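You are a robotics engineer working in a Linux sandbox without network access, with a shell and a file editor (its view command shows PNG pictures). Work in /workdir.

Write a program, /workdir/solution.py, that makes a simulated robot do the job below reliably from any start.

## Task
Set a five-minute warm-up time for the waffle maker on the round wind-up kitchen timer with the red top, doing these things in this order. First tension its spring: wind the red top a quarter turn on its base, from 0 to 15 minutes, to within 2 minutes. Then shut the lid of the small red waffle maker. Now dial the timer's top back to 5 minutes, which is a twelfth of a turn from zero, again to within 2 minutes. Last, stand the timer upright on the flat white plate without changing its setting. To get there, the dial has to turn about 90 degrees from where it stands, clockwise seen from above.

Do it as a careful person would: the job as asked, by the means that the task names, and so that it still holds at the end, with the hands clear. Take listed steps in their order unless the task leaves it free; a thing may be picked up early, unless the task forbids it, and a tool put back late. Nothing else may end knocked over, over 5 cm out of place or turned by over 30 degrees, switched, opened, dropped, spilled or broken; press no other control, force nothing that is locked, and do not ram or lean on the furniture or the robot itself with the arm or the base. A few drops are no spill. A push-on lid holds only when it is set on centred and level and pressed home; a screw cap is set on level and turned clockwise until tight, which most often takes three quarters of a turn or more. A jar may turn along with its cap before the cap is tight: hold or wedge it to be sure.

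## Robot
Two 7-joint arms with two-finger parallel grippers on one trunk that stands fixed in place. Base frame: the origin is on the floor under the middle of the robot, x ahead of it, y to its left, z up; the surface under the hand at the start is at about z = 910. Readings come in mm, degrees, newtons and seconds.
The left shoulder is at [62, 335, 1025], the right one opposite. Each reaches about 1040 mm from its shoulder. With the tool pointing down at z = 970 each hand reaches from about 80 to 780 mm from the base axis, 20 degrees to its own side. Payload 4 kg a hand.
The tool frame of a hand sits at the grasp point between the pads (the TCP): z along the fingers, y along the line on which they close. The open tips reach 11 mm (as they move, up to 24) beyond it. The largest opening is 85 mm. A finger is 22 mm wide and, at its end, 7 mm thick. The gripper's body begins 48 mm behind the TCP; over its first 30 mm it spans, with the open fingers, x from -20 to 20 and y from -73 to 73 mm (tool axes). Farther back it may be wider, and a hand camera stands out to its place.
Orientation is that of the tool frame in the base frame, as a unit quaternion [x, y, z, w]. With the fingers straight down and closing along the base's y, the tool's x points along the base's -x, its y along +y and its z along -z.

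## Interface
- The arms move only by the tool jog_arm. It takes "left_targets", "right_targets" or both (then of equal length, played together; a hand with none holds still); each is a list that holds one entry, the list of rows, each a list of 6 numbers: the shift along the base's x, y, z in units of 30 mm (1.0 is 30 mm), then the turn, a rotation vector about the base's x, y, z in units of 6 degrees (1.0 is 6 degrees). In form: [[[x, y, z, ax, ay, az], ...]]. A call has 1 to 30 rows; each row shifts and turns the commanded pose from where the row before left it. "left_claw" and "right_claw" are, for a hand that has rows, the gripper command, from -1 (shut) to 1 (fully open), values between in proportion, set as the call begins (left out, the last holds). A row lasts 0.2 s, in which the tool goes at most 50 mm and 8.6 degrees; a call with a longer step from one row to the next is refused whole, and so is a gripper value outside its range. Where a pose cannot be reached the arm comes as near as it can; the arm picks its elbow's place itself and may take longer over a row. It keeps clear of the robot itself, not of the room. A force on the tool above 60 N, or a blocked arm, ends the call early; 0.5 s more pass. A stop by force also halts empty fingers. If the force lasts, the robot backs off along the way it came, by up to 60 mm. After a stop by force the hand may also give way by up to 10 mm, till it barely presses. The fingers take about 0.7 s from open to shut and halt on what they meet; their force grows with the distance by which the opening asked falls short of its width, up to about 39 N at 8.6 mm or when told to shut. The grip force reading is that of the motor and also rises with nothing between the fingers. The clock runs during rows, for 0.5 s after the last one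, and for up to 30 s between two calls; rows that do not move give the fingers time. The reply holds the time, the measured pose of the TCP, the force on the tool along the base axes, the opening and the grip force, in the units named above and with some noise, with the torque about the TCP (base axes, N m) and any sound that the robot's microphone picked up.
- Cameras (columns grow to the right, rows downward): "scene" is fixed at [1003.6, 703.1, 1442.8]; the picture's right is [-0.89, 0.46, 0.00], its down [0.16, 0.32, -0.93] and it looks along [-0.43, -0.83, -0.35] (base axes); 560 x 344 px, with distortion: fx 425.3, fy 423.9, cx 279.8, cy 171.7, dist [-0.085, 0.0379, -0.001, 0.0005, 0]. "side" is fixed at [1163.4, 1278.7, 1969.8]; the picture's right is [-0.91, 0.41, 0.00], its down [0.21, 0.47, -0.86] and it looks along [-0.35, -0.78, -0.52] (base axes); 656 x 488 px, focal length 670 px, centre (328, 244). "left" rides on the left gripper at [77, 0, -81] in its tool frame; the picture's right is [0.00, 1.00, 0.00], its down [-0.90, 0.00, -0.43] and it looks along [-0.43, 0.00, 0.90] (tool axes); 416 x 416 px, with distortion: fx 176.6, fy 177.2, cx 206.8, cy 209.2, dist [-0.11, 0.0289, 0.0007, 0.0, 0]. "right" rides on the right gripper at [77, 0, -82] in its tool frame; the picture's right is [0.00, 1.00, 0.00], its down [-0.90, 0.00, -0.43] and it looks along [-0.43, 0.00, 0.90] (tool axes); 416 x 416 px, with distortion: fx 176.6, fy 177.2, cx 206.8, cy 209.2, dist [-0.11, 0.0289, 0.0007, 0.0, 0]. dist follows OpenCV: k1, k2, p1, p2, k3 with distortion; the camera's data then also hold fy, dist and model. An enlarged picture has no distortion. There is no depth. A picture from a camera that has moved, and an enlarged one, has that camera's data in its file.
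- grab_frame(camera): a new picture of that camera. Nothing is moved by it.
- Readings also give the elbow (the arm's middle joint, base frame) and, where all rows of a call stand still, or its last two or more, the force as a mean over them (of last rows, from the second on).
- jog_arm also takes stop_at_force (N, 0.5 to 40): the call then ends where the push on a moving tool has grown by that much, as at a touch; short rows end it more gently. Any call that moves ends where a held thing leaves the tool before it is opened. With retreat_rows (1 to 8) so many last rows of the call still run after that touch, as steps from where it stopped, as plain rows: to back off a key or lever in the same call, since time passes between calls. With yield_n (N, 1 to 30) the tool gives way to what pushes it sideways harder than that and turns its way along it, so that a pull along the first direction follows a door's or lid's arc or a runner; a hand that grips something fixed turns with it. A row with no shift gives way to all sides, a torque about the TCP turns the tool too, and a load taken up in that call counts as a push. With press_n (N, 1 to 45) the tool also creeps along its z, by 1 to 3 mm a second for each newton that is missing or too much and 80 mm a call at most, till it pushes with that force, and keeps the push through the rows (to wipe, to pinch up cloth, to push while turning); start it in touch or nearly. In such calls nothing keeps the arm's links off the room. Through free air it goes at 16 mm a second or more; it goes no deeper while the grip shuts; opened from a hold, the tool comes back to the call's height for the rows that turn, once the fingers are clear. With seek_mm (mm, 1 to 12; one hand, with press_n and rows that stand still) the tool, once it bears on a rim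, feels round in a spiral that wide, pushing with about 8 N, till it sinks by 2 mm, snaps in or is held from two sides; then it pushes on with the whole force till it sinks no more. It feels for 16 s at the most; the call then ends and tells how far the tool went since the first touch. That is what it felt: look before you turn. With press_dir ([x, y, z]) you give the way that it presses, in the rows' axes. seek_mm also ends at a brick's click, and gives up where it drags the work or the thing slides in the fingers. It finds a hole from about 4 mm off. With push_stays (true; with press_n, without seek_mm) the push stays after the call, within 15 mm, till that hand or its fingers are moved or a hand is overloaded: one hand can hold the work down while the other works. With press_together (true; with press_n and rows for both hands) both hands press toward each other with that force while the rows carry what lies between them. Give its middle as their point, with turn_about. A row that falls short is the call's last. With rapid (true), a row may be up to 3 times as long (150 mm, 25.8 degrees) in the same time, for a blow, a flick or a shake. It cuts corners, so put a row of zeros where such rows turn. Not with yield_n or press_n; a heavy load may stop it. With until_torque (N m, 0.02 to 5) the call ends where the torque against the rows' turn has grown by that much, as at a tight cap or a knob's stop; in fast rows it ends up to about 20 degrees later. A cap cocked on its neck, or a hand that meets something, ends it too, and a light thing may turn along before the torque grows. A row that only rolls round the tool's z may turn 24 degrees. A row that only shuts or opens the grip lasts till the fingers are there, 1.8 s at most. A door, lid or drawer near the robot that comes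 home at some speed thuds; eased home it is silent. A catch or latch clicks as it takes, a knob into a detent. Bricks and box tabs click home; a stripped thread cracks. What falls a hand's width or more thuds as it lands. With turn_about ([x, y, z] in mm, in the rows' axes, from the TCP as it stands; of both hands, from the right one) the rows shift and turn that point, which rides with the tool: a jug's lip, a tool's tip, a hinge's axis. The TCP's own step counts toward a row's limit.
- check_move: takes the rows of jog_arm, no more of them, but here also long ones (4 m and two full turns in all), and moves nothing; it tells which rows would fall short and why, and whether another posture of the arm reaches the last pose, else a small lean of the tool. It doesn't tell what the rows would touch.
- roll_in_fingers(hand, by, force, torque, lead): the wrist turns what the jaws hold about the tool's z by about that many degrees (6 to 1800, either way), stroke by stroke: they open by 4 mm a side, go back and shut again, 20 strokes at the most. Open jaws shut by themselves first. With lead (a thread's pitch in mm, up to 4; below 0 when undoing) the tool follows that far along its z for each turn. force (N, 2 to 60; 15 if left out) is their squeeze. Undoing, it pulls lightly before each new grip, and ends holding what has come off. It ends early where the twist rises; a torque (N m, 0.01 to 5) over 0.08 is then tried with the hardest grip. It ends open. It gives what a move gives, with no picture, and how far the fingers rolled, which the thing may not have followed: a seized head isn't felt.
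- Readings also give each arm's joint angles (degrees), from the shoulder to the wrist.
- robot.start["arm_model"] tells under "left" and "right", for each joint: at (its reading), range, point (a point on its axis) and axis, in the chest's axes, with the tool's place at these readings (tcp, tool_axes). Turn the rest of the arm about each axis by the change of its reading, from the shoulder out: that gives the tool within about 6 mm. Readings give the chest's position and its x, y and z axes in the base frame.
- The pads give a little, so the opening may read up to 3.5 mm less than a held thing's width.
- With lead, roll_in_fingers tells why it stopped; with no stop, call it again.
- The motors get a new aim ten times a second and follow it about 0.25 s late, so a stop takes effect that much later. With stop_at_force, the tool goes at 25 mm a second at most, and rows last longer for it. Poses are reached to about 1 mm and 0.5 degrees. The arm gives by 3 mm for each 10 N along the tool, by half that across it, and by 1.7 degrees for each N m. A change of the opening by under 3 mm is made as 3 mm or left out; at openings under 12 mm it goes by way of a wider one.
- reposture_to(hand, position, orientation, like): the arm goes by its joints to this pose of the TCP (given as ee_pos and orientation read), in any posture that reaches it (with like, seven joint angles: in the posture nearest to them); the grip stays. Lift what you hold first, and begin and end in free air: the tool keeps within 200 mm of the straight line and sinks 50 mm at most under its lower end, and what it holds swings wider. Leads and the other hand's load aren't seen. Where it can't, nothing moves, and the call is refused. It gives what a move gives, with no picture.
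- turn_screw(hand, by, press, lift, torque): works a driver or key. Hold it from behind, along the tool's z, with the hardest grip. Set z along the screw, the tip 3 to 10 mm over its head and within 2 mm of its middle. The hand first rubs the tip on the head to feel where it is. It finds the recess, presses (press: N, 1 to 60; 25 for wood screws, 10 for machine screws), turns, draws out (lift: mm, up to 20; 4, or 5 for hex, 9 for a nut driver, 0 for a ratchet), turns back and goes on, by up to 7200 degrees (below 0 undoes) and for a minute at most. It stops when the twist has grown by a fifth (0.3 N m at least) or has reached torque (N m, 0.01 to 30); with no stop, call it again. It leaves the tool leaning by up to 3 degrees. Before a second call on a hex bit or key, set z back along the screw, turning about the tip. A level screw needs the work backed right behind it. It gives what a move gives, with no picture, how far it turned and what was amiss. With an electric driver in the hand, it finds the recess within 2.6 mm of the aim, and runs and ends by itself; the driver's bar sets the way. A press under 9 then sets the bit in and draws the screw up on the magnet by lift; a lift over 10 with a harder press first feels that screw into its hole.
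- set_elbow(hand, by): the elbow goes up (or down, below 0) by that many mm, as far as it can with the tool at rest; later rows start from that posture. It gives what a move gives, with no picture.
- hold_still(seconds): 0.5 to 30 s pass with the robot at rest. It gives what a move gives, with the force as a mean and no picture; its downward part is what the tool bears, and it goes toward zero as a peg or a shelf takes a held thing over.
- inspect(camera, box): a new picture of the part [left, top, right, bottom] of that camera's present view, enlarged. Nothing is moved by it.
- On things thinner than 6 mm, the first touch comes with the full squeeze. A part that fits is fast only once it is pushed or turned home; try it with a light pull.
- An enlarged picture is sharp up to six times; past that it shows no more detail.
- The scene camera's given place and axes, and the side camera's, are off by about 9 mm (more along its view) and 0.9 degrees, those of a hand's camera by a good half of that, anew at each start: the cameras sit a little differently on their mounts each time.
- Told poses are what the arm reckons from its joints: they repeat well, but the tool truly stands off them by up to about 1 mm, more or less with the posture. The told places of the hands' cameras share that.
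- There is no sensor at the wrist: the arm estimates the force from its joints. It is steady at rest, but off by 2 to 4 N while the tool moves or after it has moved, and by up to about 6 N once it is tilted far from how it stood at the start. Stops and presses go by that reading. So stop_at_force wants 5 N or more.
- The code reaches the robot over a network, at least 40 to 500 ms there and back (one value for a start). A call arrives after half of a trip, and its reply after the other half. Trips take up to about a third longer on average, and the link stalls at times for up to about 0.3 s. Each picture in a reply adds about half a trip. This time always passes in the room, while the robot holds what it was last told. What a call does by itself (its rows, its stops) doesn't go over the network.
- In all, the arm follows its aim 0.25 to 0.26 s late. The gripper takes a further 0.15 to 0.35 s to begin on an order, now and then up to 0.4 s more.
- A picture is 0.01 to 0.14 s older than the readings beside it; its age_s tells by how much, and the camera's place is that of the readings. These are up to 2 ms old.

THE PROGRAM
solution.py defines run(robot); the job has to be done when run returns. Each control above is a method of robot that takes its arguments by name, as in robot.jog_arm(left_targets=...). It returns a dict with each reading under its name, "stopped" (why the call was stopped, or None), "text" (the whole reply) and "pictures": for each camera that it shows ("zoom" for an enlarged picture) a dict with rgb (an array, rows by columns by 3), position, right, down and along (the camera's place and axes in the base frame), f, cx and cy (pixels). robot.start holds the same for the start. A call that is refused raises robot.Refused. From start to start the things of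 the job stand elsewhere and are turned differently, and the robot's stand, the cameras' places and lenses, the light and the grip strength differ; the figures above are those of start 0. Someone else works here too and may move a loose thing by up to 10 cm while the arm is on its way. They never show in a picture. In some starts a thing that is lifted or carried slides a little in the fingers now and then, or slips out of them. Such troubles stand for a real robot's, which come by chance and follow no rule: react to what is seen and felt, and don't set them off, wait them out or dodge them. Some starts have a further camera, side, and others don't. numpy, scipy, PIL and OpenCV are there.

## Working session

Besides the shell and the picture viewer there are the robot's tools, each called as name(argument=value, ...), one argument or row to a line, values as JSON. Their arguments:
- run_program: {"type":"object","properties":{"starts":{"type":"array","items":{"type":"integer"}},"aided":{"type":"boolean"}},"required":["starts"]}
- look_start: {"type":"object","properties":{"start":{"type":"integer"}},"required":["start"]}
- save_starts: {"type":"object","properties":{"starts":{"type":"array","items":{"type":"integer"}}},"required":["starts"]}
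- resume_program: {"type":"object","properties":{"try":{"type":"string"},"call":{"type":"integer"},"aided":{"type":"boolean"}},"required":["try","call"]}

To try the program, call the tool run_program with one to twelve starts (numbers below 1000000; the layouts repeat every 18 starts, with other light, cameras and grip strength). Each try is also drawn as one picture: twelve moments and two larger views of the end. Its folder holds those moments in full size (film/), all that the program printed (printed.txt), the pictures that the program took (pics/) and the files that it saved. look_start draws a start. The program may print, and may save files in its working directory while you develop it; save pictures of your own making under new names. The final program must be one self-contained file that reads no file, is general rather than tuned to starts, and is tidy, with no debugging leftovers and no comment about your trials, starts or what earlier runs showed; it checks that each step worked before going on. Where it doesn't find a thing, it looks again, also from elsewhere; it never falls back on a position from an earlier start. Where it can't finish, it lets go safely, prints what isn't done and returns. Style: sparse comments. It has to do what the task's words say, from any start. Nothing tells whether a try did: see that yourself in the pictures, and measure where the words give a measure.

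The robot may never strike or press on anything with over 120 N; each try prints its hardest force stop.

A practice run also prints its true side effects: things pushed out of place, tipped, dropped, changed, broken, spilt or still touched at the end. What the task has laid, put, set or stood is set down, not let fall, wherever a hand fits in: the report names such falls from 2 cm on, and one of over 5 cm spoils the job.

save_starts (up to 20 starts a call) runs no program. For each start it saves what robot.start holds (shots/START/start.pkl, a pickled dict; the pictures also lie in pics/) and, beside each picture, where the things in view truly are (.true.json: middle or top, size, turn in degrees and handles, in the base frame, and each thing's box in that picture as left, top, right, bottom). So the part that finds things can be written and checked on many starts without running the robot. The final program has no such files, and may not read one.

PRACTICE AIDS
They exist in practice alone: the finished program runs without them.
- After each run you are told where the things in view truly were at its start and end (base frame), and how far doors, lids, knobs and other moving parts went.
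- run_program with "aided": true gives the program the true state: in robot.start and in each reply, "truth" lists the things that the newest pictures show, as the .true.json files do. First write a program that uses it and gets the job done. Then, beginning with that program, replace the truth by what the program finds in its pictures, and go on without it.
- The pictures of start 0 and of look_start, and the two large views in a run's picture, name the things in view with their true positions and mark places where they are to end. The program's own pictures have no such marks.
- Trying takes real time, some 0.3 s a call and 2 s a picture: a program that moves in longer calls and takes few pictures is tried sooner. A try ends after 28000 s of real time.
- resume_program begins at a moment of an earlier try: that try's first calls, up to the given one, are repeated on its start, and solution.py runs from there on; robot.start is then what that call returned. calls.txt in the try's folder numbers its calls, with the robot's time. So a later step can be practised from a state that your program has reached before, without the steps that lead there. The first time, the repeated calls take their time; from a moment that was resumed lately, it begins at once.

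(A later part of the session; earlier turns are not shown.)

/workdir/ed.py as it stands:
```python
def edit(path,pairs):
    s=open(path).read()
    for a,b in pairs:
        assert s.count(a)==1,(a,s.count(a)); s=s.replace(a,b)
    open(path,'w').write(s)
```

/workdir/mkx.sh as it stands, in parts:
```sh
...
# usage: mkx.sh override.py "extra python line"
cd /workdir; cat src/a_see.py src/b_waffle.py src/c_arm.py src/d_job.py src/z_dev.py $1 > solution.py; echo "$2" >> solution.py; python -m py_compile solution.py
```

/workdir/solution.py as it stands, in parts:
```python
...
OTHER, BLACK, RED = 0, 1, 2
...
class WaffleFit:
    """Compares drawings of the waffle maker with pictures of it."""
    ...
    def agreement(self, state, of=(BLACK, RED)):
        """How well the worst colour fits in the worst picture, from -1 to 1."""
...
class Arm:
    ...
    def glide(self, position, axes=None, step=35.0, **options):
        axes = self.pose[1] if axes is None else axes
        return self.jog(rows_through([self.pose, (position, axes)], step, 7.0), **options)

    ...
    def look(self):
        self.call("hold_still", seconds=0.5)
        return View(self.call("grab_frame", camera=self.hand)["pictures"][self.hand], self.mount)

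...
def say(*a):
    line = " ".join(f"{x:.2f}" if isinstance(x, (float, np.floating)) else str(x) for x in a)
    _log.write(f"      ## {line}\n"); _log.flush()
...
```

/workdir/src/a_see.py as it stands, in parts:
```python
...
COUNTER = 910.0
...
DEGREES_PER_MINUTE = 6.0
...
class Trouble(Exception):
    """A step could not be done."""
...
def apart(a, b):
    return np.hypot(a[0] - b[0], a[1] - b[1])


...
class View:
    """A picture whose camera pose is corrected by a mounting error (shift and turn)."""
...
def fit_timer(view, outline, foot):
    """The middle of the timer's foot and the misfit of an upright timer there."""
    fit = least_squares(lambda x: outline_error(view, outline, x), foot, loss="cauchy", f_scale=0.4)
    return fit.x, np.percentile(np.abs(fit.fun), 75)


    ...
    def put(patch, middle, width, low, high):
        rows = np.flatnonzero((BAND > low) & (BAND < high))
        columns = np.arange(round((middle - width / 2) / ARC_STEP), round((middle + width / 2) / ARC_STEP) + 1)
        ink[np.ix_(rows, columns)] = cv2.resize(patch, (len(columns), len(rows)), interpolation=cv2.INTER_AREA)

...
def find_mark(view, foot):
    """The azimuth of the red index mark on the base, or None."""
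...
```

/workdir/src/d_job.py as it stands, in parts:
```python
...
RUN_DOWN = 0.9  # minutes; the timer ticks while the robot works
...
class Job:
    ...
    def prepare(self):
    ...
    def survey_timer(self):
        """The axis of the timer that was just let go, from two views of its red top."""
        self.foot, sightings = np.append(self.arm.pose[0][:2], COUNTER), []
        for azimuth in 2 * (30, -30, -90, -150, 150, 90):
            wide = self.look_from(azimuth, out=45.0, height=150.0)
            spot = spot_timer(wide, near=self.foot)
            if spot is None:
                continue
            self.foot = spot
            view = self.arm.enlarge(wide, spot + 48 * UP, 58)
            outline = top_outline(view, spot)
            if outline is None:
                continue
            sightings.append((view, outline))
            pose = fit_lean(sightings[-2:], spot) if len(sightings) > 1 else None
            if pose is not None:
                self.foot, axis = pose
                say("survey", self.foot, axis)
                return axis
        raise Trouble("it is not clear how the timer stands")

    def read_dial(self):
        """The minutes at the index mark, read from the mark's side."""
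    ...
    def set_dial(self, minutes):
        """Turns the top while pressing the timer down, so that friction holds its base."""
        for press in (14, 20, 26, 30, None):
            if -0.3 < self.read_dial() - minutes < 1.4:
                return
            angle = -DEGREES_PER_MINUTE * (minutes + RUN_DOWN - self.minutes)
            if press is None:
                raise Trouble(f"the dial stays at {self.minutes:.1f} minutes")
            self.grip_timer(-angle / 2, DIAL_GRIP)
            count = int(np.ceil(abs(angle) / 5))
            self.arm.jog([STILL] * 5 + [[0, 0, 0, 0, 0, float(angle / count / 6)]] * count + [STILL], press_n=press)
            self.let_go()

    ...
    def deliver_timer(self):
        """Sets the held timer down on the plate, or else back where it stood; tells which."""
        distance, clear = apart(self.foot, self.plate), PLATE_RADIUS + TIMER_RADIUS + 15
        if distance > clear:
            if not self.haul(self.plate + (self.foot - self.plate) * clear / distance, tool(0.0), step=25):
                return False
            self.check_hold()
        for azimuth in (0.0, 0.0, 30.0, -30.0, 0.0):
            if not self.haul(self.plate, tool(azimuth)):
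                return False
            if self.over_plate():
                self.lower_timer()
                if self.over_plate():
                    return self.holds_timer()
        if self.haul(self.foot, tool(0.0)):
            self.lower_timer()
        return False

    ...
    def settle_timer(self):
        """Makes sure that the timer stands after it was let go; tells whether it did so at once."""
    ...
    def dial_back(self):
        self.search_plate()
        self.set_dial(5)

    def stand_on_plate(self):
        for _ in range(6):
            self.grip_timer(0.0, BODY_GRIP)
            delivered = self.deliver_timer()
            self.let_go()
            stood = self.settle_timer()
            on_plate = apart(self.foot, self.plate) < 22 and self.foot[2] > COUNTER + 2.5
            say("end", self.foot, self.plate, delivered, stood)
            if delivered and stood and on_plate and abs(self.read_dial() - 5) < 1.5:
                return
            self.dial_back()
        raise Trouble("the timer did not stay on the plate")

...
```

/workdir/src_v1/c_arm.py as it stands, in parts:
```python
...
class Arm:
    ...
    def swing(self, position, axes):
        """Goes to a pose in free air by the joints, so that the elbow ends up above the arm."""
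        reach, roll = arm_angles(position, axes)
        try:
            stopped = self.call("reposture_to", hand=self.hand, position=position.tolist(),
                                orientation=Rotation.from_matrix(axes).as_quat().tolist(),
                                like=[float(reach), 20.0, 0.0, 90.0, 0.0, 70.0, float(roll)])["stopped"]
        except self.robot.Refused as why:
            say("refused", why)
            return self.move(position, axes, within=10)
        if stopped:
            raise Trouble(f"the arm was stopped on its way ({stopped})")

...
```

View /tmp/m.png

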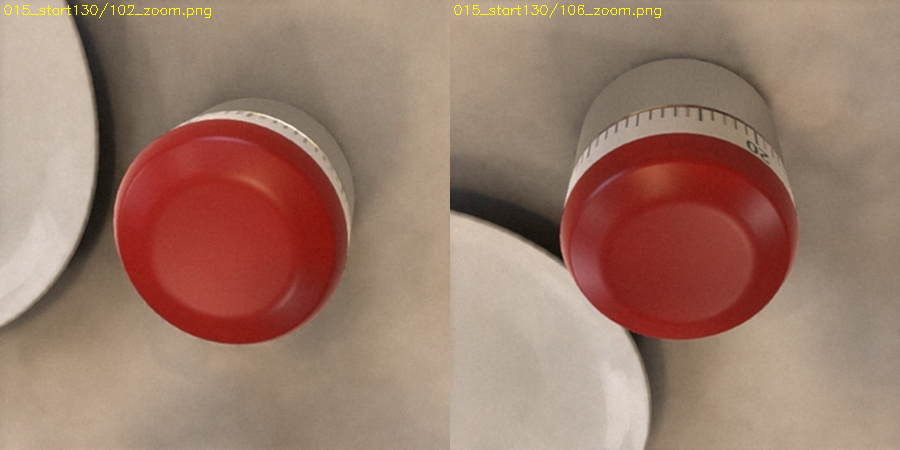

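```bash
cd /workdir && python - <<'EOF'
from ed import edit
edit('src/d_job.py',[
('''            stood = self.settle_timer()
            on_plate = apart(self.foot, self.plate) < 22 and self.foot[2] > COUNTER + 2.5
            say("end", self.foot, self.plate, delivered, stood)
            if delivered and stood and on_plate and abs(self.read_dial() - 5) < 1.5:
                return
            self.dial_back()
''','''            if self.settle_timer() and delivered and abs(self.read_dial() - 5) < 1.5:
                say("end", self.foot, self.plate, self.minutes)
                if apart(self.foot, self.plate) < 20 and self.foot[2] > COUNTER + 2.5:
                    return
            self.dial_back()
'''),
('''        if outline is None:
            return None
        foot, misfit = fit_timer(wide, outline, expected)
        say("at hand", foot - expected, misfit)
        return foot
''','''        say("at hand", outline is not None and fit_timer(wide, outline, expected)[0] - expected)
        return None if outline is None else fit_timer(wide, outline, expected)[0]
'''),
('''            angle = -DEGREES_PER_MINUTE * (minutes + RUN_DOWN - self.minutes)
            if press is None:
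                raise Trouble(f"the dial stays at {self.minutes:.1f} minutes")
''','''            if press is None:
                raise Trouble(f"the dial stays at {self.minutes:.1f} minutes")
            angle = -DEGREES_PER_MINUTE * (minutes + RUN_DOWN - self.minutes)
'''),
('"""Sets the held timer down on the plate, or else back where it stood; tells which."""','"""Sets the held timer down on the plate and tells whether it did; else it goes back where it stood."""'),
])
edit('src/c_arm.py',[('''        except self.robot.Refused as why:
            say("refused", why)
''','''        except self.robot.Refused:
            say("refused")
''')])
EOF
cat > mkfinal.sh <<'EOF'
#!/bin/bash
cd /workdir; cat src/a_see.py src/b_waffle.py src/c_arm.py src/d_job.py | grep -vE '^\s*(say|trace)\(' > solution.py; python -m py_compile solution.py && cp solution.py final_copy.txt
EOF
chmod +x mkfinal.sh; ./mkfinal.sh; python -m pyflakes solution.py 2>&1 | head; awk 'length>120' solution.py; wc solution.py; sed -n '/^# -* the job/,$p' solution.py
```

```text
python3.13: No module named pyflakes
        put(np.full((1, 1), 0.5 if minute % 5 else 0.9), minute * DEGREES_PER_MINUTE, 1.0, 36, 41.0 if minute % 5 else 42.6)
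                marks = [find_mark(View(view.picture, mount), fit_timer(View(view.picture, mount), outline, self.foot)[0])
        if WaffleFit([arm.look()]).agreement(state, [RED]) > 0.3 and not arm.glide(position, axes, step=5, stop_at_force=8):
  893  4699 39479 solution.py
# ---------------------------------------------------------------- the job

LOOK_HEIGHT = 135.0
HOVER_HEIGHT = 105.0
DIAL_GRIP = 58.0  # the pads hold the top alone
BODY_GRIP = 43.0  # the pads hold top and base together
CARRY_CLEARANCE = 36.0
DIP_RANGE = (40.0, 120.0)  # in which hand and camera stay off the counter
TRAVEL = COUNTER + 320.0
RUN_DOWN = 0.9  # minutes; the timer ticks while the robot works

# The lid's tab rides between the fingers: one pushes it, the other then bears it down.
# Lid angle, finger opening, tool swing from the hinge, dip and roll, lower fingertip in the lid's frame.
LID_PATH = np.array([
    (-1, 85, 25, 34, -38, 145, -15, 3),
    (8, 85, 24, 34, -40, 143, -13, 2),
    (20, 65, 20, 34, -43, 141.5, -10, 1),
    (32, 47, 15, 33, -43, 141.5, -6, 0),
    (45, 30, 10, 31, -40, 141, -2, 0),
    (75, 30, 3, 30, -15, 141, 3, 0),
    (114, 30, -5, 28, 25, 140, 4, 2),
], float)
LID_STOPS = (45, 41, 37, 33, 29, 26, 23, 20, 17, 14, 11, 8, -1)  # the fingers open a little at each


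def lid_pose(state, angle):
    _, opening, swing, dip, roll, *tip = [np.interp(angle, LID_PATH[:, 0], column) for column in LID_PATH.T]
    axes = tool(state[3] + swing, dip, roll)
    return state[:3] + tip @ lid_axes(state[3], angle) - axes @ fingertip(opening), axes


class Job:
    def __init__(self, robot):
        self.robot = robot
        self.arm = Arm(robot, "right")
        self.foot = None
        self.hold = BODY_GRIP  # the TCP's height over the foot of the held timer
        self.mark = 0.0
        self.plate = None
        self.minutes = None

    def prepare(self):
        Arm(self.robot, "left").move(np.array([250.0, 540.0, TRAVEL]), tool(220.0), within=30)
        self.foot = spot_timer(self.arm.look())
        for _ in range(3):
            sightings = [self.sight_timer(azimuth) for azimuth in (120.0, 0.0, -120.0)]
            sightings.append(self.sight_timer(0.0, out=0.0, height=220.0))
            mount, misfit = fit_mount(sightings, self.foot)
            if misfit < 0.4:
                self.arm.mount = mount
                marks = [find_mark(View(view.picture, mount), fit_timer(View(view.picture, mount), outline, self.foot)[0])
                         for view, outline in sightings[:3]]
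                self.mark = next((mark for mark in marks if mark is not None), 0.0)
                return
        raise Trouble("the pictures of the timer do not agree with each other")

    # ------------------------------------------------------------ timer

    def overlook(self, x, y):
        self.arm.rise(COUNTER + LOOK_HEIGHT)
        self.arm.point_down(np.array([x, y, COUNTER + 240]), 0.0)
        return self.arm.look()

    def search_timer(self):
        for x, y in ((400, -200), (400, 100), (400, -450), (520, -150)):
            foot = spot_timer(self.overlook(x, y))
            if foot is not None:
                return foot
        raise Trouble("the timer is nowhere to be seen")

    def look_from(self, azimuth, out=60.0, height=LOOK_HEIGHT):
        """A wide view of the timer's place, from the nearest side that the wrist can turn to."""
        reach = bearing(self.foot - SHOULDER)
        side = reach + np.clip(wrap(azimuth - reach), -150, 150)
        self.arm.rise(COUNTER + LOOK_HEIGHT)
        self.arm.point_down(self.foot + out * heading(side) + height * UP, side)
        return self.arm.look()

    def sight_timer(self, azimuth, **stand):
        """An enlarged view of the timer from one side and its red outline; follows it if it moved."""
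        for _ in range(6):
            if self.foot is None:
                self.foot = self.search_timer()
            aim, wide = self.foot, self.look_from(azimuth, **stand)
            self.foot = spot_timer(wide)
            if self.foot is not None and apart(self.foot, aim) < 20:
                view = self.arm.enlarge(wide, self.foot + 42 * UP, 55)
                outline = top_outline(view, self.foot)
                if outline is not None:
                    return view, outline
        raise Trouble("there is no clear view of the timer")

    def locate_timer(self, azimuth, **stand):
        view, outline = self.sight_timer(azimuth, **stand)
        self.foot, misfit = fit_timer(view, outline, self.foot)
        return view, misfit < 0.8 and -4 < self.foot[2] - COUNTER < PLATE_RIM

    def survey_timer(self):
        """The axis of the timer that was just let go, from two views of its red top."""
        self.foot, sightings = np.append(self.arm.pose[0][:2], COUNTER), []
        for azimuth in 2 * (30, -30, -90, -150, 150, 90):
            wide = self.look_from(azimuth, out=45.0, height=150.0)
            spot = spot_timer(wide, near=self.foot)
            if spot is None:
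                continue
            self.foot = spot
            view = self.arm.enlarge(wide, spot + 48 * UP, 58)
            outline = top_outline(view, spot)
            if outline is None:
                continue
            sightings.append((view, outline))
            pose = fit_lean(sightings[-2:], spot) if len(sightings) > 1 else None
            if pose is not None:
                self.foot, axis = pose
                return axis
        raise Trouble("it is not clear how the timer stands")

    def read_dial(self):
        """The minutes at the index mark, read from the mark's side."""
        for offset in (0, 0, 120, -120, 25, -25, 60, 180, -60):
            view, _ = self.locate_timer(self.mark + offset)
            mark = find_mark(view, self.foot)
            if mark is not None:
                self.mark = mark
                zero = find_zero(view, self.foot)
                if zero is not None and abs(wrap(mark - bearing(view.eye - self.foot))) < 45:
                    self.minutes = wrap(mark - zero) / DEGREES_PER_MINUTE
                    return self.minutes
        raise Trouble("the timer's dial cannot be read")

    def timer_at_hand(self, wide):
        """The foot of the timer between the fingers, or None."""
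        expected = self.arm.pose[0] - self.hold * UP
        outline = top_outline(wide, expected)
        return None if outline is None else fit_timer(wide, outline, expected)[0]

    def holds_timer(self):
        return abs(self.arm.opening - 2 * TIMER_RADIUS + 1) < 5

    def grip_timer(self, azimuth, height):
        arm, self.hold = self.arm, height
        for attempt in range(5):
            _, upright = self.locate_timer(azimuth, out=0.0, height=HOVER_HEIGHT + 8 * attempt)
            if not upright:
                continue
            arm.move(self.foot + (TIMER_TOP[-1][1] + 25) * UP, tool(azimuth), within=1.0, opening=76)
            blocked = arm.glide(self.foot + height * UP, tool(azimuth), step=5, stop_at_force=12)
            seen = None if blocked else self.timer_at_hand(arm.look())
            if seen is not None and apart(seen, self.foot) < 4:
                arm.set_fingers(0)
                if self.holds_timer():
                    return
            self.let_go()
        raise Trouble("the timer could not be gripped")

    def let_go(self):
        arm = self.arm
        arm.set_fingers(max(76, arm.opening))
        position, axes = arm.pose
        arm.move(position - 55 * axes[:, 2], step=20, within=20)
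        arm.glide(np.append(arm.pose[0][:2], COUNTER + LOOK_HEIGHT), opening=WIDE_OPEN)

    def set_dial(self, minutes):
        """Turns the top while pressing the timer down, so that friction holds its base."""
        for press in (14, 20, 26, 30, None):
            if -0.3 < self.read_dial() - minutes < 1.4:
                return
            if press is None:
                raise Trouble(f"the dial stays at {self.minutes:.1f} minutes")
            angle = -DEGREES_PER_MINUTE * (minutes + RUN_DOWN - self.minutes)
            self.grip_timer(-angle / 2, DIAL_GRIP)
            count = int(np.ceil(abs(angle) / 5))
            self.arm.jog([STILL] * 5 + [[0, 0, 0, 0, 0, float(angle / count / 6)]] * count + [STILL], press_n=press)
            self.let_go()

    # ------------------------------------------------------------ waffle maker

    def search_waffle_maker(self):
        arm = self.arm
        for direction in (10.0, 45.0, -25.0):
            views = []
            for x, y, swivel in ((520.0, -100.0, -5), (620.0, -260.0, 15)):
                arm.swing(np.array([x, y, TRAVEL + 10]), tool(direction + swivel, 35.0))
                views.append(arm.look())
            fit = WaffleFit(views)
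            state = fit.search()
            if state is not None and fit.agreement(state) > 0.3:
                return state
        raise Trouble("the open waffle maker is nowhere to be seen")

    def measure_waffle_maker(self, state):
        """The state refined by two close views, or None if it is not there."""
        arm, views = self.arm, []
        middle = state[:3] + 30 * lid_axes(state[3], 0.0)[0] + 30 * UP
        for swivel in (15.0, -30.0):
            azimuth = state[3] + swivel
            arm.move(middle - 200 * heading(azimuth) + 180 * UP, tool(azimuth, 33.0), within=15, opening=WIDE_OPEN)
            views.append(arm.enlarge(arm.look(), middle + 10 * UP, 130))
        fit = WaffleFit(views)
        fits = [fit.refine(np.append(state[:4], angle), [10.0, 3.0]) for angle in (state[4], 0.0, 70.0, 110.0)]
        best = max(fits, key=lambda x: fit.score(x, state[:3]))
        return best if fit.agreement(best) > 0.3 else None

    def ease_lid_down(self, state):
        arm = self.arm
        position, axes = lid_pose(state, state[4])
        back = position - 45 * axes[:, 2]
        arm.move(back + 50 * UP, axes, within=10, opening=LID_PATH[-1, 1])
        arm.move(back, axes, within=1.5)
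        if WaffleFit([arm.look()]).agreement(state, [RED]) > 0.3 and not arm.glide(position, axes, step=5, stop_at_force=8):
            angle = state[4]
            for end in (end for end in LID_STOPS if end < state[4]):
                count = int(np.ceil((angle - end) / np.interp(end, (0, 8, 45), (0.4, 1.5, 3.0))))
                poses = [lid_pose(state, a) for a in np.linspace(angle, end, count + 1)]
                if arm.jog(rows_through(poses, 30.0, 7.0), np.interp(end, *LID_PATH.T[:2]), stop_at_force=14):
                    break
                angle = end
        position, axes = arm.pose
        arm.move(position - 50 * axes[:, 2], step=12, within=10)
        arm.glide(arm.pose[0] + 70 * UP)

    def shut_lid(self):
        self.arm.rise(TRAVEL - 60)
        state = None
        for _ in range(5):
            state = self.measure_waffle_maker(self.search_waffle_maker() if state is None else state)
            if state is not None and state[4] < 6:
                self.arm.move(np.array([560.0, -200.0, TRAVEL]), tool(10.0, 45.0), within=30)
                return
            if state is not None:
                self.ease_lid_down(state)
        raise Trouble("the lid did not come down")

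    # ------------------------------------------------------------ plate

    def search_plate(self):
        for places in (((400, 100), (400, -100)), ((340, -350), (460, -200)), ((460, 200), (340, 50))):
            self.plate = spot_plate([self.overlook(x, y) for x, y in places])
            if self.plate is not None:
                return
        raise Trouble("the plate is nowhere to be seen")

    def haul(self, target, axes, step=12.0):
        """Carries the timer just higher than the plate's rim; tells whether it arrived in the hand."""
        arm = self.arm
        level = COUNTER + CARRY_CLEARANCE + self.hold
        return (self.holds_timer()
                and not arm.glide(np.append(arm.pose[0][:2], level), step=10)
                and not arm.glide(np.append(target[:2], level), axes, step=step)
                and self.holds_timer())

    def lower_timer(self):
        arm = self.arm
        for clearance, step in ((17, 4.0), (-8, 1.2)):
            if arm.glide(np.append(arm.pose[0][:2], COUNTER + self.hold + clearance), step=step, stop_at_force=8):
                return

    def check_hold(self):
        """Takes a picture and notes how far the timer has slid down in the fingers."""
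        wide = self.arm.look()
        foot = self.timer_at_hand(wide)
        if foot is not None:
            self.hold = np.clip(self.arm.pose[0][2] - foot[2], BODY_GRIP, BODY_GRIP + 25)
        return wide

    def over_plate(self):
        """Looks for the plate past the held timer; tells whether the timer is over its middle."""
        seen = spot_plate([self.check_hold()], near=self.plate)
        if seen is None:
            return False
        self.plate = seen
        return apart(seen, self.arm.pose[0]) < 11

    def deliver_timer(self):
        """Sets the held timer down on the plate and tells whether it did; else it goes back where it stood."""
        distance, clear = apart(self.foot, self.plate), PLATE_RADIUS + TIMER_RADIUS + 15
        if distance > clear:
            if not self.haul(self.plate + (self.foot - self.plate) * clear / distance, tool(0.0), step=25):
                return False
            self.check_hold()
        for azimuth in (0.0, 0.0, 30.0, -30.0, 0.0):
            if not self.haul(self.plate, tool(azimuth)):
                return False
            if self.over_plate():
                self.lower_timer()
                if self.over_plate():
                    return self.holds_timer()
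        if self.haul(self.foot, tool(0.0)):
            self.lower_timer()
        return False

    def right_timer(self, axis):
        """Picks up a timer that leans or lies, turns it upright and leaves it on the plate."""
        arm, self.hold = self.arm, BODY_GRIP
        azimuth = (bearing(axis) + 10) % 180 - 10
        lean = np.degrees(np.arctan2(axis @ heading(azimuth), axis[2]))
        dip = np.clip(90 + lean, *DIP_RANGE)
        middle, axes = self.foot + BODY_GRIP * axis, tool(azimuth, dip)
        arm.point_down(middle + 120 * UP, azimuth)
        arm.move(middle - 55 * axes[:, 2] + 30 * UP, axes, within=5)
        arm.move(middle - 55 * axes[:, 2], within=1.0)
        if not arm.glide(middle, step=5, stop_at_force=12):
            arm.set_fingers(0)
        if self.haul(self.plate, tool(azimuth, np.clip(dip - lean, *DIP_RANGE))):
            self.lower_timer()
        self.let_go()
        arm.glide(arm.pose[0], tool(azimuth))

    def settle_timer(self):
        """Makes sure that the timer stands after it was let go; tells whether it did so at once."""
        for attempt in range(4):
            axis = self.survey_timer()
            if axis[2] > 0.992:
                return attempt == 0
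            self.search_plate()
            self.right_timer(axis)
        raise Trouble("the timer could not be stood up again")

    def dial_back(self):
        self.search_plate()
        self.set_dial(5)

    def stand_on_plate(self):
        for _ in range(6):
            self.grip_timer(0.0, BODY_GRIP)
            delivered = self.deliver_timer()
            self.let_go()
            if self.settle_timer() and delivered and abs(self.read_dial() - 5) < 1.5:
                if apart(self.foot, self.plate) < 20 and self.foot[2] > COUNTER + 2.5:
                    return
            self.dial_back()
        raise Trouble("the timer did not stay on the plate")

    def withdraw(self):
        arm = self.arm
        if self.holds_timer() and arm.pose[1][2, 2] < -0.9:
            self.lower_timer()
            arm.set_fingers(76)
        position, axes = arm.pose
        if position[2] < COUNTER + 230:
            arm.glide(position - 50 * axes[:, 2], step=15)
            arm.glide(np.append(arm.pose[0][:2], COUNTER + 280))


def run(robot):
    job = Job(robot)

    def wind():
        job.prepare()
        job.set_dial(15)

    steps = [("wind the timer to 15 minutes", wind),
             ("shut the waffle maker's lid", job.shut_lid),
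             ("dial the timer back to 5 minutes", job.dial_back),
             ("stand the timer on the plate", job.stand_on_plate)]
    for i, (_, step) in enumerate(steps):
        try:
            step()
        except (Trouble, robot.Refused) as why:
            print(f"Stopped because {why}. Not done: " + "; ".join(name for name, _ in steps[i:]) + ".")
            break
    else:
        print(f"Done: the lid is shut and the timer stands on the plate at {job.minutes:.1f} minutes.")
    job.withdraw()
```

```bash
cd /workdir && python - <<'EOF'
from ed import edit
edit('src/a_see.py',[('''        put(np.full((1, 1), 0.5 if minute % 5 else 0.9), minute * DEGREES_PER_MINUTE, 1.0, 36, 41.0 if minute % 5 else 42.6)
''','''        darkness, high = (0.5, 41.0) if minute % 5 else (0.9, 42.6)
        put(np.full((1, 1), darkness), minute * DEGREES_PER_MINUTE, 1.0, 36, high)
''')])
edit('src/d_job.py',[('''                marks = [find_mark(View(view.picture, mount), fit_timer(View(view.picture, mount), outline, self.foot)[0])
                         for view, outline in sightings[:3]]
                self.mark = next((mark for mark in marks if mark is not None), 0.0)
''','''                for view, outline in sightings[:3]:
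                    view = View(view.picture, mount)
                    self.mark = find_mark(view, fit_timer(view, outline, self.foot)[0]) or self.mark
'''),
('''    def prepare(self):
''','''    def prepare(self):
        """Parks the left arm, and calibrates the hand's camera on the timer while looking for its mark."""
'''),
('''        if WaffleFit([arm.look()]).agreement(state, [RED]) > 0.3 and not arm.glide(position, axes, step=5, stop_at_force=8):
''','''        still_there = WaffleFit([arm.look()]).agreement(state, [RED]) > 0.3
        if still_there and not arm.glide(position, axes, step=5, stop_at_force=8):
'''),
('DIP_RANGE = (40.0, 120.0)  # in which hand and camera stay off the counter','DIP_RANGE = (40.0, 120.0)  # keeps hand and camera off the counter'),
])
EOF
./mkfinal.sh; awk 'length>120' solution.py; grep -nE "say\(|trace|open\(|truth" solution.py
```

```text
(no output)
```

run_program(
  starts=[200,201,202,203,204,205,206,207,208,209,210,211],
)

```text
start 200: the program ran to its end; ended at 216 s after 149 calls; force stops 0; side effects: none; picture: runs/016_start200/film.png
truly, at the start (base frame, mm): dial middle [341.0, -233.0, 958.0], turned to 0.0 degrees (shut 0.0, open 355.0); waffle maker lid middle [901.0, -85.0, 1036.0], turned to 114.0 degrees (shut 0.0, open 114.0); kitchen timer middle [341.0, -233.0, 927.0], turned 23.0 degrees; side plate middle [289.0, 184.0, 920.0], turned -3.0 degrees; cereal bowl middle [515.0, 227.0, 962.0], turned -90.0 degrees; sweetener bottle cap middle [468.0, -165.0, 917.0], turned -90.0 degrees; cinnamon shaker flap middle [670.0, -35.0, 1073.0], turned to 88.0 degrees (shut 0.0, open 110.0); teaspoon measure middle [545.0, -13.0, 935.0], turned 166.0 degrees; half teaspoon measure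 middle [570.0, 7.0, 933.0], turned 160.0 degrees; tablespoon measure middle [581.0, 35.0, 938.0], turned 173.0 degrees; cinnamon shaker cap middle [670.0, -36.0, 1047.0], turned -124.0 degrees; blender button middle [525.0, -382.0, 969.0], slid to -0.0 (shut 0.0, open 3.0); amber sweetener bottle middle [599.0, -57.0, 976.0], turned -90.0 degrees; mixing beaker middle [685.0, 99.0, 1023.0], turned 84.0 degrees; cream cheese slice middle [699.0, 97.0, 989.0]; cinnamon shaker middle [670.0, -36.0, 990.0], turned -124.0 degrees
truly, at the end (base frame, mm): dial middle [289.0, 184.0, 964.0], turned to 30.4 degrees (shut 0.0, open 355.0); waffle maker lid middle [856.0, 10.0, 1002.0], turned to -0.0 degrees (shut 0.0, open 114.0); kitchen timer middle [289.0, 184.0, 933.0], turned 22.0 degrees; side plate middle [289.0, 184.0, 920.0], turned -3.0 degrees; cereal bowl middle [515.0, 227.0, 962.0], turned -90.0 degrees; teaspoon measure middle [545.0, -13.0, 935.0], turned 166.0 degrees; half teaspoon measure middle [570.0, 7.0, 933.0], turned 160.0 degrees; tablespoon measure middle [581.0, 35.0, 938.0], turned 173.0 degrees; amber sweetener bottle middle [599.0, -57.0, 976.0], turned -90.0 degrees; cinnamon shaker flap middle [670.0, -35.0, 1073.0], turned to 88.0 degrees (shut 0.0, open 110.0); mixing beaker middle [685.0, 99.0, 1023.0], turned 84.0 degrees; cinnamon shaker cap middle [670.0, -36.0, 1047.0], turned -124.0 degrees; sweetener bottle cap middle [468.0, -165.0, 917.0], turned -90.0 degrees; cream cheese slice middle [699.0, 97.0, 989.0]; cream cheese lump middle [684.0, 95.0, 958.0]; cinnamon shaker middle [670.0, -36.0, 990.0], turned -124.0 degrees
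truly, parts that move: dial turns from 0 (shut) to 355 (open) degrees: 0 at the start, 0 to 93.8 on the way, 30.4 at the end; waffle maker lid turns from 0 (shut) to 114 (open) degrees: 114 at the start, -0 to 114 on the way, -0 at the end; cinnamon shaker flap turns from 0 (shut) to 110 (open) degrees: 88 at the start, 88 to 88 on the way, 88 at the end; blender button slides from 0 (shut) to 3 (open) mm: -0 at the start, -0 to -0 on the way, -0 at the end; cutlery drawer slides from 0 (shut) to 360 (open) mm: 0 at the start, 0 to 0 on the way, 0 at the end; salt mill button slides from 0 (shut) to 3 (open) mm: -0 at the start, -0 to -0 on the way, -0 at the end; pepper mill button slides from 0 (shut) to 3 (open) mm: -0 at the start, -0 to -0 on the way, -0 at the end; waffle maker dial turns from 0 (shut) to 90 (open) degrees: 0 at the start, 0 to 0 on the way, 0 at the end
Done: the lid is shut and the timer stands on the plate at 5.1 minutes.

start 201: the program ran to its end; ended at 282 s after 183 calls; force stops 0; side effects: none; picture: runs/016_start201/film.png
truly, at the start (base frame, mm): dial middle [424.0, -306.0, 958.0], turned to 0.0 degrees (shut 0.0, open 355.0); waffle maker lid middle [951.0, -35.0, 1036.0], turned to 114.0 degrees (shut 0.0, open 114.0); kitchen timer middle [424.0, -306.0, 927.0], turned -94.0 degrees; side plate middle [349.0, 19.0, 920.0], turned 28.0 degrees; sweetener bottle cap middle [518.0, -115.0, 917.0], turned -90.0 degrees; cereal bowl middle [565.0, 277.0, 962.0], turned -90.0 degrees; teaspoon measure middle [595.0, 37.0, 935.0], turned 166.0 degrees; blender button middle [575.0, -332.0, 969.0], slid to -0.0 (shut 0.0, open 3.0); half teaspoon measure middle [620.0, 57.0, 933.0], turned 160.0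 degrees; cinnamon shaker flap middle [720.0, 15.0, 1073.0], turned to 88.0 degrees (shut 0.0, open 110.0); amber sweetener bottle middle [649.0, -7.0, 976.0], turned -90.0 degrees; tablespoon measure middle [631.0, 85.0, 938.0], turned 173.0 degrees; cinnamon shaker cap middle [721.0, 14.0, 1047.0], turned -124.0 degrees; stick blender middle [575.0, -441.0, 940.0], turned -90.0 degrees; mixing beaker middle [735.0, 149.0, 1023.0], turned 84.0 degrees; cinnamon shaker middle [721.0, 14.0, 990.0], turned -124.0 degrees
truly, at the end (base frame, mm): dial middle [349.0, 19.0, 964.0], turned to 26.8 degrees (shut 0.0, open 355.0); waffle maker lid middle [905.0, 60.0, 1002.0], turned to -0.0 degrees (shut 0.0, open 114.0); kitchen timer middle [349.0, 19.0, 933.0], turned -105.0 degrees; side plate middle [349.0, 19.0, 920.0], turned 28.0 degrees; sweetener bottle cap middle [518.0, -115.0, 917.0], turned -90.0 degrees; teaspoon measure middle [595.0, 37.0, 935.0], turned 166.0 degrees; half teaspoon measure middle [620.0, 57.0, 933.0], turned 160.0 degrees; amber sweetener bottle middle [649.0, -7.0, 976.0], turned -90.0 degrees; cereal bowl middle [565.0, 277.0, 962.0], turned -90.0 degrees; tablespoon measure middle [631.0, 85.0, 938.0], turned 173.0 degrees; cinnamon shaker flap middle [720.0, 15.0, 1073.0], turned to 88.0 degrees (shut 0.0, open 110.0)
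truly, parts that move: dial turns from 0 (shut) to 355 (open) degrees: 0 at the start, 0 to 94.5 on the way, 26.8 at the end; waffle maker lid turns from 0 (shut) to 114 (open) degrees: 114 at the start, -0 to 114 on the way, -0 at the end; blender button slides from 0 (shut) to 3 (open) mm: -0 at the start, -0 to -0 on the way, -0 at the end; cinnamon shaker flap turns from 0 (shut) to 110 (open) degrees: 88 at the start, 88 to 88 on the way, 88 at the end; left gadget drawer slides from 0 (shut) to 360 (open) mm: 0 at the start, 0 to 0 on the way, 0 at the end; salt mill button slides from 0 (shut) to 3 (open) mm: -0 at the start, -0 to -0 on the way, -0 at the end; pepper mill button slides from 0 (shut) to 3 (open) mm: -0 at the start, -0 to -0 on the way, -0 at the end; waffle maker dial turns from 0 (shut) to 90 (open) degrees: 0 at the start, 0 to 0 on the way, 0 at the end
Done: the lid is shut and the timer stands on the plate at 4.5 minutes.

start 202: the program ran to its end; ended at 253 s after 151 calls; force stops 0; side effects: none; picture: runs/016_start202/film.png
truly, at the start (base frame, mm): dial middle [426.0, -249.0, 958.0], turned to 0.0 degrees (shut 0.0, open 355.0); waffle maker lid middle [901.0, -85.0, 1036.0], turned to 114.0 degrees (shut 0.0, open 114.0); kitchen timer middle [426.0, -249.0, 927.0], turned -136.0 degrees; side plate middle [336.0, 32.0, 920.0], turned 160.0 degrees; sweetener bottle cap middle [468.0, -165.0, 917.0], turned -90.0 degrees; cereal bowl middle [515.0, 227.0, 962.0], turned -90.0 degrees; cinnamon shaker flap middle [670.0, -35.0, 1073.0], turned to 88.0 degrees (shut 0.0, open 110.0); teaspoon measure middle [545.0, -13.0, 935.0], turned 166.0 degrees; half teaspoon measure middle [570.0, 7.0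, 933.0], turned 160.0 degrees; cinnamon shaker cap middle [670.0, -36.0, 1047.0], turned -124.0 degrees; amber sweetener bottle middle [599.0, -57.0, 976.0], turned -90.0 degrees; tablespoon measure middle [581.0, 35.0, 938.0], turned 173.0 degrees; blender button middle [525.0, -382.0, 969.0], slid to -0.0 (shut 0.0, open 3.0); mixing beaker middle [685.0, 99.0, 1023.0], turned 84.0 degrees; cinnamon shaker middle [670.0, -36.0, 990.0], turned -124.0 degrees; cream cheese slice middle [699.0, 97.0, 989.0]
truly, at the end (base frame, mm): dial middle [339.0, 32.0, 964.0], turned to 30.5 degrees (shut 0.0, open 355.0); waffle maker lid middle [855.0, 10.0, 1002.0], turned to -0.0 degrees (shut 0.0, open 114.0); kitchen timer middle [339.0, 32.0, 933.0], turned -136.0 degrees; side plate middle [336.0, 32.0, 920.0], turned 160.0 degrees; cereal bowl middle [515.0, 227.0, 962.0], turned -90.0 degrees; teaspoon measure middle [545.0, -13.0, 935.0], turned 166.0 degrees; half teaspoon measure middle [570.0, 7.0, 933.0], turned 160.0 degrees; tablespoon measure middle [581.0, 35.0, 938.0], turned 173.0 degrees; amber sweetener bottle middle [599.0, -57.0, 976.0], turned -90.0 degrees; sweetener bottle cap middle [468.0, -165.0, 917.0], turned -90.0 degrees; cinnamon shaker flap middle [670.0, -35.0, 1073.0], turned to 88.0 degrees (shut 0.0, open 110.0); cinnamon shaker cap middle [670.0, -36.0, 1047.0], turned -124.0 degrees; mixing beaker middle [685.0, 99.0, 1023.0], turned 84.0 degrees; cinnamon shaker middle [670.0, -36.0, 990.0], turned -124.0 degrees
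truly, parts that move: dial turns from 0 (shut) to 355 (open) degrees: 0 at the start, 0 to 95.5 on the way, 30.5 at the end; waffle maker lid turns from 0 (shut) to 114 (open) degrees: 114 at the start, -0 to 114 on the way, -0 at the end; cinnamon shaker flap turns from 0 (shut) to 110 (open) degrees: 88 at the start, 88 to 88 on the way, 88 at the end; blender button slides from 0 (shut) to 3 (open) mm: -0 at the start, -0 to -0 on the way, -0 at the end; salt mill button slides from 0 (shut) to 3 (open) mm: -0 at the start, -0 to -0 on the way, -0 at the end; pepper mill button slides from 0 (shut) to 3 (open) mm: -0 at the start, -0 to -0 on the way, -0 at the end; waffle maker dial turns from 0 (shut) to 90 (open) degrees: 0 at the start, 0 to 0 on the way, 0 at the end; mint box lid turns from 0 (shut) to 100 (open) degrees: -0 at the start, -0 to -0 on the way, -0 at the end
Done: the lid is shut and the timer stands on the plate at 5.1 minutes.

start 203: the program ran to its end; ended at 223 s after 154 calls; force stops 0; side effects: none; picture: runs/016_start203/film.png
truly, at the start (base frame, mm): dial middle [390.0, -253.0, 958.0], turned to 0.0 degrees (shut 0.0, open 355.0); waffle maker lid middle [901.0, -135.0, 1036.0], turned to 114.0 degrees (shut 0.0, open 114.0); kitchen timer middle [390.0, -253.0, 927.0], turned 175.0 degrees; side plate middle [364.0, -41.0, 920.0], turned -170.0 degrees; cereal bowl middle [515.0, 177.0, 962.0], turned -90.0 degrees; sweetener bottle cap middle [468.0, -215.0, 917.0], turned -90.0 degrees; cinnamon shaker flap middle [670.0, -85.0, 1073.0], turned to 88.0 degrees (shut 0.0, open 110.0); teaspoon measure middle [545.0, -63.0, 935.0], turned 166.0 degrees; half teaspoon measure middle [570.0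, -43.0, 933.0], turned 160.0 degrees; tablespoon measure middle [581.0, -15.0, 938.0], turned 173.0 degrees; cinnamon shaker cap middle [670.0, -86.0, 1047.0], turned -124.0 degrees; mixing beaker middle [685.0, 49.0, 1023.0], turned 84.0 degrees; amber sweetener bottle middle [599.0, -107.0, 976.0], turned -90.0 degrees; blender button middle [525.0, -432.0, 969.0], slid to -0.0 (shut 0.0, open 3.0); cream cheese slice middle [699.0, 47.0, 989.0]; cream cheese lump middle [684.0, 45.0, 958.0]
truly, at the end (base frame, mm): dial middle [365.0, -40.0, 964.0], turned to 30.2 degrees (shut 0.0, open 355.0); waffle maker lid middle [855.0, -40.0, 1002.0], turned to -0.0 degrees (shut 0.0, open 114.0); kitchen timer middle [365.0, -40.0, 933.0], turned 174.0 degrees; side plate middle [364.0, -41.0, 920.0], turned -170.0 degrees; cereal bowl middle [515.0, 177.0, 962.0], turned -90.0 degrees; teaspoon measure middle [545.0, -63.0, 935.0], turned 166.0 degrees; half teaspoon measure middle [570.0, -43.0, 933.0], turned 160.0 degrees; cinnamon shaker flap middle [670.0, -85.0, 1073.0], turned to 88.0 degrees (shut 0.0, open 110.0); amber sweetener bottle middle [599.0, -107.0, 976.0], turned -90.0 degrees; tablespoon measure middle [581.0, -15.0, 938.0], turned 173.0 degrees; cinnamon shaker cap middle [670.0, -86.0, 1047.0], turned -124.0 degrees; mixing beaker middle [685.0, 49.0, 1023.0], turned 84.0 degrees; sweetener bottle cap middle [468.0, -215.0, 917.0], turned -90.0 degrees; cinnamon shaker middle [670.0, -86.0, 990.0], turned -124.0 degrees; cream cheese slice middle [699.0, 47.0, 989.0]; cream cheese lump middle [684.0, 45.0, 958.0]
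truly, parts that move: dial turns from 0 (shut) to 355 (open) degrees: 0 at the start, 0 to 95.1 on the way, 30.2 at the end; waffle maker lid turns from 0 (shut) to 114 (open) degrees: 114 at the start, -0 to 114 on the way, -0 at the end; cinnamon shaker flap turns from 0 (shut) to 110 (open) degrees: 88 at the start, 88 to 88 on the way, 88 at the end; blender button slides from 0 (shut) to 3 (open) mm: -0 at the start, -0 to -0 on the way, -0 at the end; cutlery drawer slides from 0 (shut) to 360 (open) mm: 0 at the start, 0 to 0 on the way, 0 at the end; pepper mill button slides from 0 (shut) to 3 (open) mm: -0 at the start, -0 to -0 on the way, -0 at the end; salt mill button slides from 0 (shut) to 3 (open) mm: -0 at the start, -0 to -0 on the way, -0 at the end; waffle maker dial turns from 0 (shut) to 90 (open) degrees: 0 at the start, 0 to 0 on the way, 0 at the end
Done: the lid is shut and the timer stands on the plate at 5.1 minutes.

start 204: the program ran to its end; ended at 295 s after 150 calls; force stops 0; side effects: none; picture: runs/016_start204/film.png
truly, at the start (base frame, mm): dial middle [352.0, -401.0, 958.0], turned to 0.0 degrees (shut 0.0, open 355.0); waffle maker lid middle [901.0, -135.0, 1036.0], turned to 114.0 degrees (shut 0.0, open 114.0); kitchen timer middle [352.0, -401.0, 927.0], turned -113.0 degrees; side plate middle [292.0, -147.0, 920.0], turned 122.0 degrees; sweetener bottle cap middle [468.0, -215.0, 917.0], turned -90.0 degrees; blender button middle [525.0, -432.0, 969.0], slid to -0.0 (shut 0.0, open 3.0); cereal bowl middle [515.0, 177.0, 962.0], turned -90.0 degrees; cinnamon shaker flap middle [670.0, -85.0, 1073.0], turned to 88.0 degrees (shut 0.0, open 110.0); teaspoon measure middle [545.0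, -63.0, 935.0], turned 166.0 degrees; half teaspoon measure middle [570.0, -43.0, 933.0], turned 160.0 degrees; cinnamon shaker cap middle [670.0, -86.0, 1047.0], turned -124.0 degrees; amber sweetener bottle middle [599.0, -107.0, 976.0], turned -90.0 degrees; tablespoon measure middle [581.0, -15.0, 938.0], turned 173.0 degrees; stick blender middle [525.0, -541.0, 940.0], turned -90.0 degrees; mixing beaker middle [685.0, 49.0, 1023.0], turned 84.0 degrees; cinnamon shaker middle [670.0, -86.0, 990.0], turned -124.0 degrees
truly, at the end (base frame, mm): dial middle [294.0, -146.0, 964.0], turned to 28.4 degrees (shut 0.0, open 355.0); waffle maker lid middle [855.0, -40.0, 1002.0], turned to -0.0 degrees (shut 0.0, open 114.0); kitchen timer middle [294.0, -146.0, 933.0], turned -114.0 degrees; side plate middle [292.0, -147.0, 920.0], turned 122.0 degrees; sweetener bottle cap middle [468.0, -215.0, 917.0], turned -90.0 degrees; teaspoon measure middle [545.0, -63.0, 935.0], turned 166.0 degrees; amber sweetener bottle middle [599.0, -107.0, 976.0], turned -90.0 degrees; half teaspoon measure middle [570.0, -43.0, 933.0], turned 160.0 degrees; cinnamon shaker flap middle [670.0, -85.0, 1073.0], turned to 88.0 degrees (shut 0.0, open 110.0)
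truly, parts that move: dial turns from 0 (shut) to 355 (open) degrees: 0 at the start, 0 to 95 on the way, 28.4 at the end; waffle maker lid turns from 0 (shut) to 114 (open) degrees: 114 at the start, -0 to 114 on the way, -0 at the end; blender button slides from 0 (shut) to 3 (open) mm: -0 at the start, -0 to -0 on the way, -0 at the end; cinnamon shaker flap turns from 0 (shut) to 110 (open) degrees: 88 at the start, 88 to 88 on the way, 88 at the end; salt mill button slides from 0 (shut) to 3 (open) mm: -0 at the start, -0 to -0 on the way, -0 at the end; pepper mill button slides from 0 (shut) to 3 (open) mm: -0 at the start, -0 to -0 on the way, -0 at the end; waffle maker dial turns from 0 (shut) to 90 (open) degrees: 0 at the start, 0 to 0 on the way, 0 at the end; mint box lid turns from 0 (shut) to 100 (open) degrees: -0 at the start, -0 to -0 on the way, -0 at the end
Done: the lid is shut and the timer stands on the plate at 4.8 minutes.

start 205: the program ran to its end; ended at 236 s after 166 calls; force stops 0; side effects: none; picture: runs/016_start205/film.png
truly, at the start (base frame, mm): dial middle [438.0, -252.0, 958.0], turned to 0.0 degrees (shut 0.0, open 355.0); waffle maker lid middle [901.0, -85.0, 1036.0], turned to 114.0 degrees (shut 0.0, open 114.0); kitchen timer middle [438.0, -252.0, 927.0], turned -133.0 degrees; side plate middle [325.0, 97.0, 920.0], turned 12.0 degrees; cereal bowl middle [515.0, 227.0, 962.0], turned -90.0 degrees; sweetener bottle cap middle [468.0, -165.0, 917.0], turned -90.0 degrees; blender button middle [525.0, -382.0, 969.0], slid to -0.0 (shut 0.0, open 3.0); teaspoon measure middle [545.0, -13.0, 935.0], turned 166.0 degrees; half teaspoon measure middle [570.0, 7.0, 933.0], turned 160.0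 degrees; cinnamon shaker flap middle [670.0, -35.0, 1073.0], turned to 88.0 degrees (shut 0.0, open 110.0); amber sweetener bottle middle [599.0, -57.0, 976.0], turned -90.0 degrees; tablespoon measure middle [581.0, 35.0, 938.0], turned 173.0 degrees; cinnamon shaker cap middle [670.0, -36.0, 1047.0], turned -124.0 degrees; mixing beaker middle [685.0, 99.0, 1023.0], turned 84.0 degrees; stick blender middle [525.0, -491.0, 940.0], turned -90.0 degrees; cream cheese slice middle [699.0, 97.0, 989.0]
truly, at the end (base frame, mm): dial middle [327.0, 96.0, 964.0], turned to 29.2 degrees (shut 0.0, open 355.0); waffle maker lid middle [855.0, 10.0, 1002.0], turned to -0.0 degrees (shut 0.0, open 114.0); kitchen timer middle [327.0, 96.0, 933.0], turned -134.0 degrees; side plate middle [325.0, 97.0, 920.0], turned 12.0 degrees; cereal bowl middle [515.0, 227.0, 962.0], turned -90.0 degrees; teaspoon measure middle [545.0, -13.0, 935.0], turned 166.0 degrees; half teaspoon measure middle [570.0, 7.0, 933.0], turned 160.0 degrees; tablespoon measure middle [581.0, 35.0, 938.0], turned 173.0 degrees; amber sweetener bottle middle [599.0, -57.0, 976.0], turned -90.0 degrees; cinnamon shaker flap middle [670.0, -35.0, 1073.0], turned to 88.0 degrees (shut 0.0, open 110.0); sweetener bottle cap middle [468.0, -165.0, 917.0], turned -90.0 degrees; mixing beaker middle [685.0, 99.0, 1023.0], turned 84.0 degrees; cinnamon shaker cap middle [670.0, -36.0, 1047.0], turned -124.0 degrees
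truly, parts that move: dial turns from 0 (shut) to 355 (open) degrees: 0 at the start, 0 to 93.4 on the way, 29.2 at the end; waffle maker lid turns from 0 (shut) to 114 (open) degrees: 114 at the start, -0 to 114 on the way, -0 at the end; blender button slides from 0 (shut) to 3 (open) mm: -0 at the start, -0 to -0 on the way, -0 at the end; cinnamon shaker flap turns from 0 (shut) to 110 (open) degrees: 88 at the start, 88 to 88 on the way, 88 at the end; salt mill button slides from 0 (shut) to 3 (open) mm: -0 at the start, -0 to -0 on the way, -0 at the end; pepper mill button slides from 0 (shut) to 3 (open) mm: -0 at the start, -0 to -0 on the way, -0 at the end; waffle maker dial turns from 0 (shut) to 90 (open) degrees: 0 at the start, 0 to 0 on the way, 0 at the end; mint box lid turns from 0 (shut) to 100 (open) degrees: -0 at the start, -0 to -0 on the way, -0 at the end
Done: the lid is shut and the timer stands on the plate at 4.9 minutes.

start 206: the program ran to its end; ended at 204 s after 151 calls; force stops 0; side effects: none; picture: runs/016_start206/film.png
truly, at the start (base frame, mm): dial middle [280.0, -181.0, 958.0], turned to 0.0 degrees (shut 0.0, open 355.0); waffle maker lid middle [901.0, -35.0, 1036.0], turned to 114.0 degrees (shut 0.0, open 114.0); kitchen timer middle [280.0, -181.0, 927.0], turned 52.0 degrees; side plate middle [358.0, 61.0, 920.0], turned 96.0 degrees; cereal bowl middle [515.0, 277.0, 962.0], turned -90.0 degrees; sweetener bottle cap middle [468.0, -115.0, 917.0], turned -90.0 degrees; teaspoon measure middle [545.0, 37.0, 935.0], turned 166.0 degrees; cinnamon shaker flap middle [670.0, 15.0, 1073.0], turned to 88.0 degrees (shut 0.0, open 110.0); blender button middle [525.0, -332.0, 969.0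], slid to -0.0 (shut 0.0, open 3.0); half teaspoon measure middle [570.0, 57.0, 933.0], turned 160.0 degrees; tablespoon measure middle [581.0, 85.0, 938.0], turned 173.0 degrees; amber sweetener bottle middle [599.0, -7.0, 976.0], turned -90.0 degrees; cinnamon shaker cap middle [671.0, 14.0, 1047.0], turned -124.0 degrees; mixing beaker middle [685.0, 149.0, 1023.0], turned 84.0 degrees; stick blender middle [525.0, -441.0, 940.0], turned -90.0 degrees; cinnamon shaker middle [671.0, 14.0, 990.0], turned -124.0 degrees
truly, at the end (base frame, mm): dial middle [359.0, 60.0, 964.0], turned to 31.1 degrees (shut 0.0, open 355.0); waffle maker lid middle [856.0, 60.0, 1002.0], turned to -0.0 degrees (shut 0.0, open 114.0); kitchen timer middle [359.0, 60.0, 933.0], turned 51.0 degrees; side plate middle [358.0, 61.0, 920.0], turned 96.0 degrees; cinnamon shaker flap middle [670.0, 15.0, 1073.0], turned to 88.0 degrees (shut 0.0, open 110.0); amber sweetener bottle middle [599.0, -7.0, 976.0], turned -90.0 degrees; teaspoon measure middle [545.0, 37.0, 935.0], turned 166.0 degrees; cinnamon shaker cap middle [671.0, 14.0, 1047.0], turned -124.0 degrees; sweetener bottle cap middle [468.0, -115.0, 917.0], turned -90.0 degrees; half teaspoon measure middle [570.0, 57.0, 933.0], turned 160.0 degrees; tablespoon measure middle [581.0, 85.0, 938.0], turned 173.0 degrees; cinnamon shaker middle [671.0, 14.0, 990.0], turned -124.0 degrees; mixing beaker middle [685.0, 149.0, 1023.0], turned 84.0 degrees; cereal bowl middle [515.0, 277.0, 962.0], turned -90.0 degrees; cream cheese slice middle [699.0, 147.0, 989.0]; cream cheese lump middle [684.0, 145.0, 958.0]
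truly, parts that move: dial turns from 0 (shut) to 355 (open) degrees: 0 at the start, 0 to 94.9 on the way, 31.1 at the end; waffle maker lid turns from 0 (shut) to 114 (open) degrees: 114 at the start, -0 to 114 on the way, -0 at the end; cinnamon shaker flap turns from 0 (shut) to 110 (open) degrees: 88 at the start, 88 to 88 on the way, 88 at the end; blender button slides from 0 (shut) to 3 (open) mm: -0 at the start, -0 to -0 on the way, -0 at the end; cutlery drawer slides from 0 (shut) to 360 (open) mm: 0 at the start, 0 to 0 on the way, 0 at the end; left gadget drawer slides from 0 (shut) to 360 (open) mm: 0 at the start, 0 to 0 on the way, 0 at the end; salt mill button slides from 0 (shut) to 3 (open) mm: -0 at the start, -0 to -0 on the way, -0 at the end; pepper mill button slides from 0 (shut) to 3 (open) mm: -0 at the start, -0 to -0 on the way, -0 at the end
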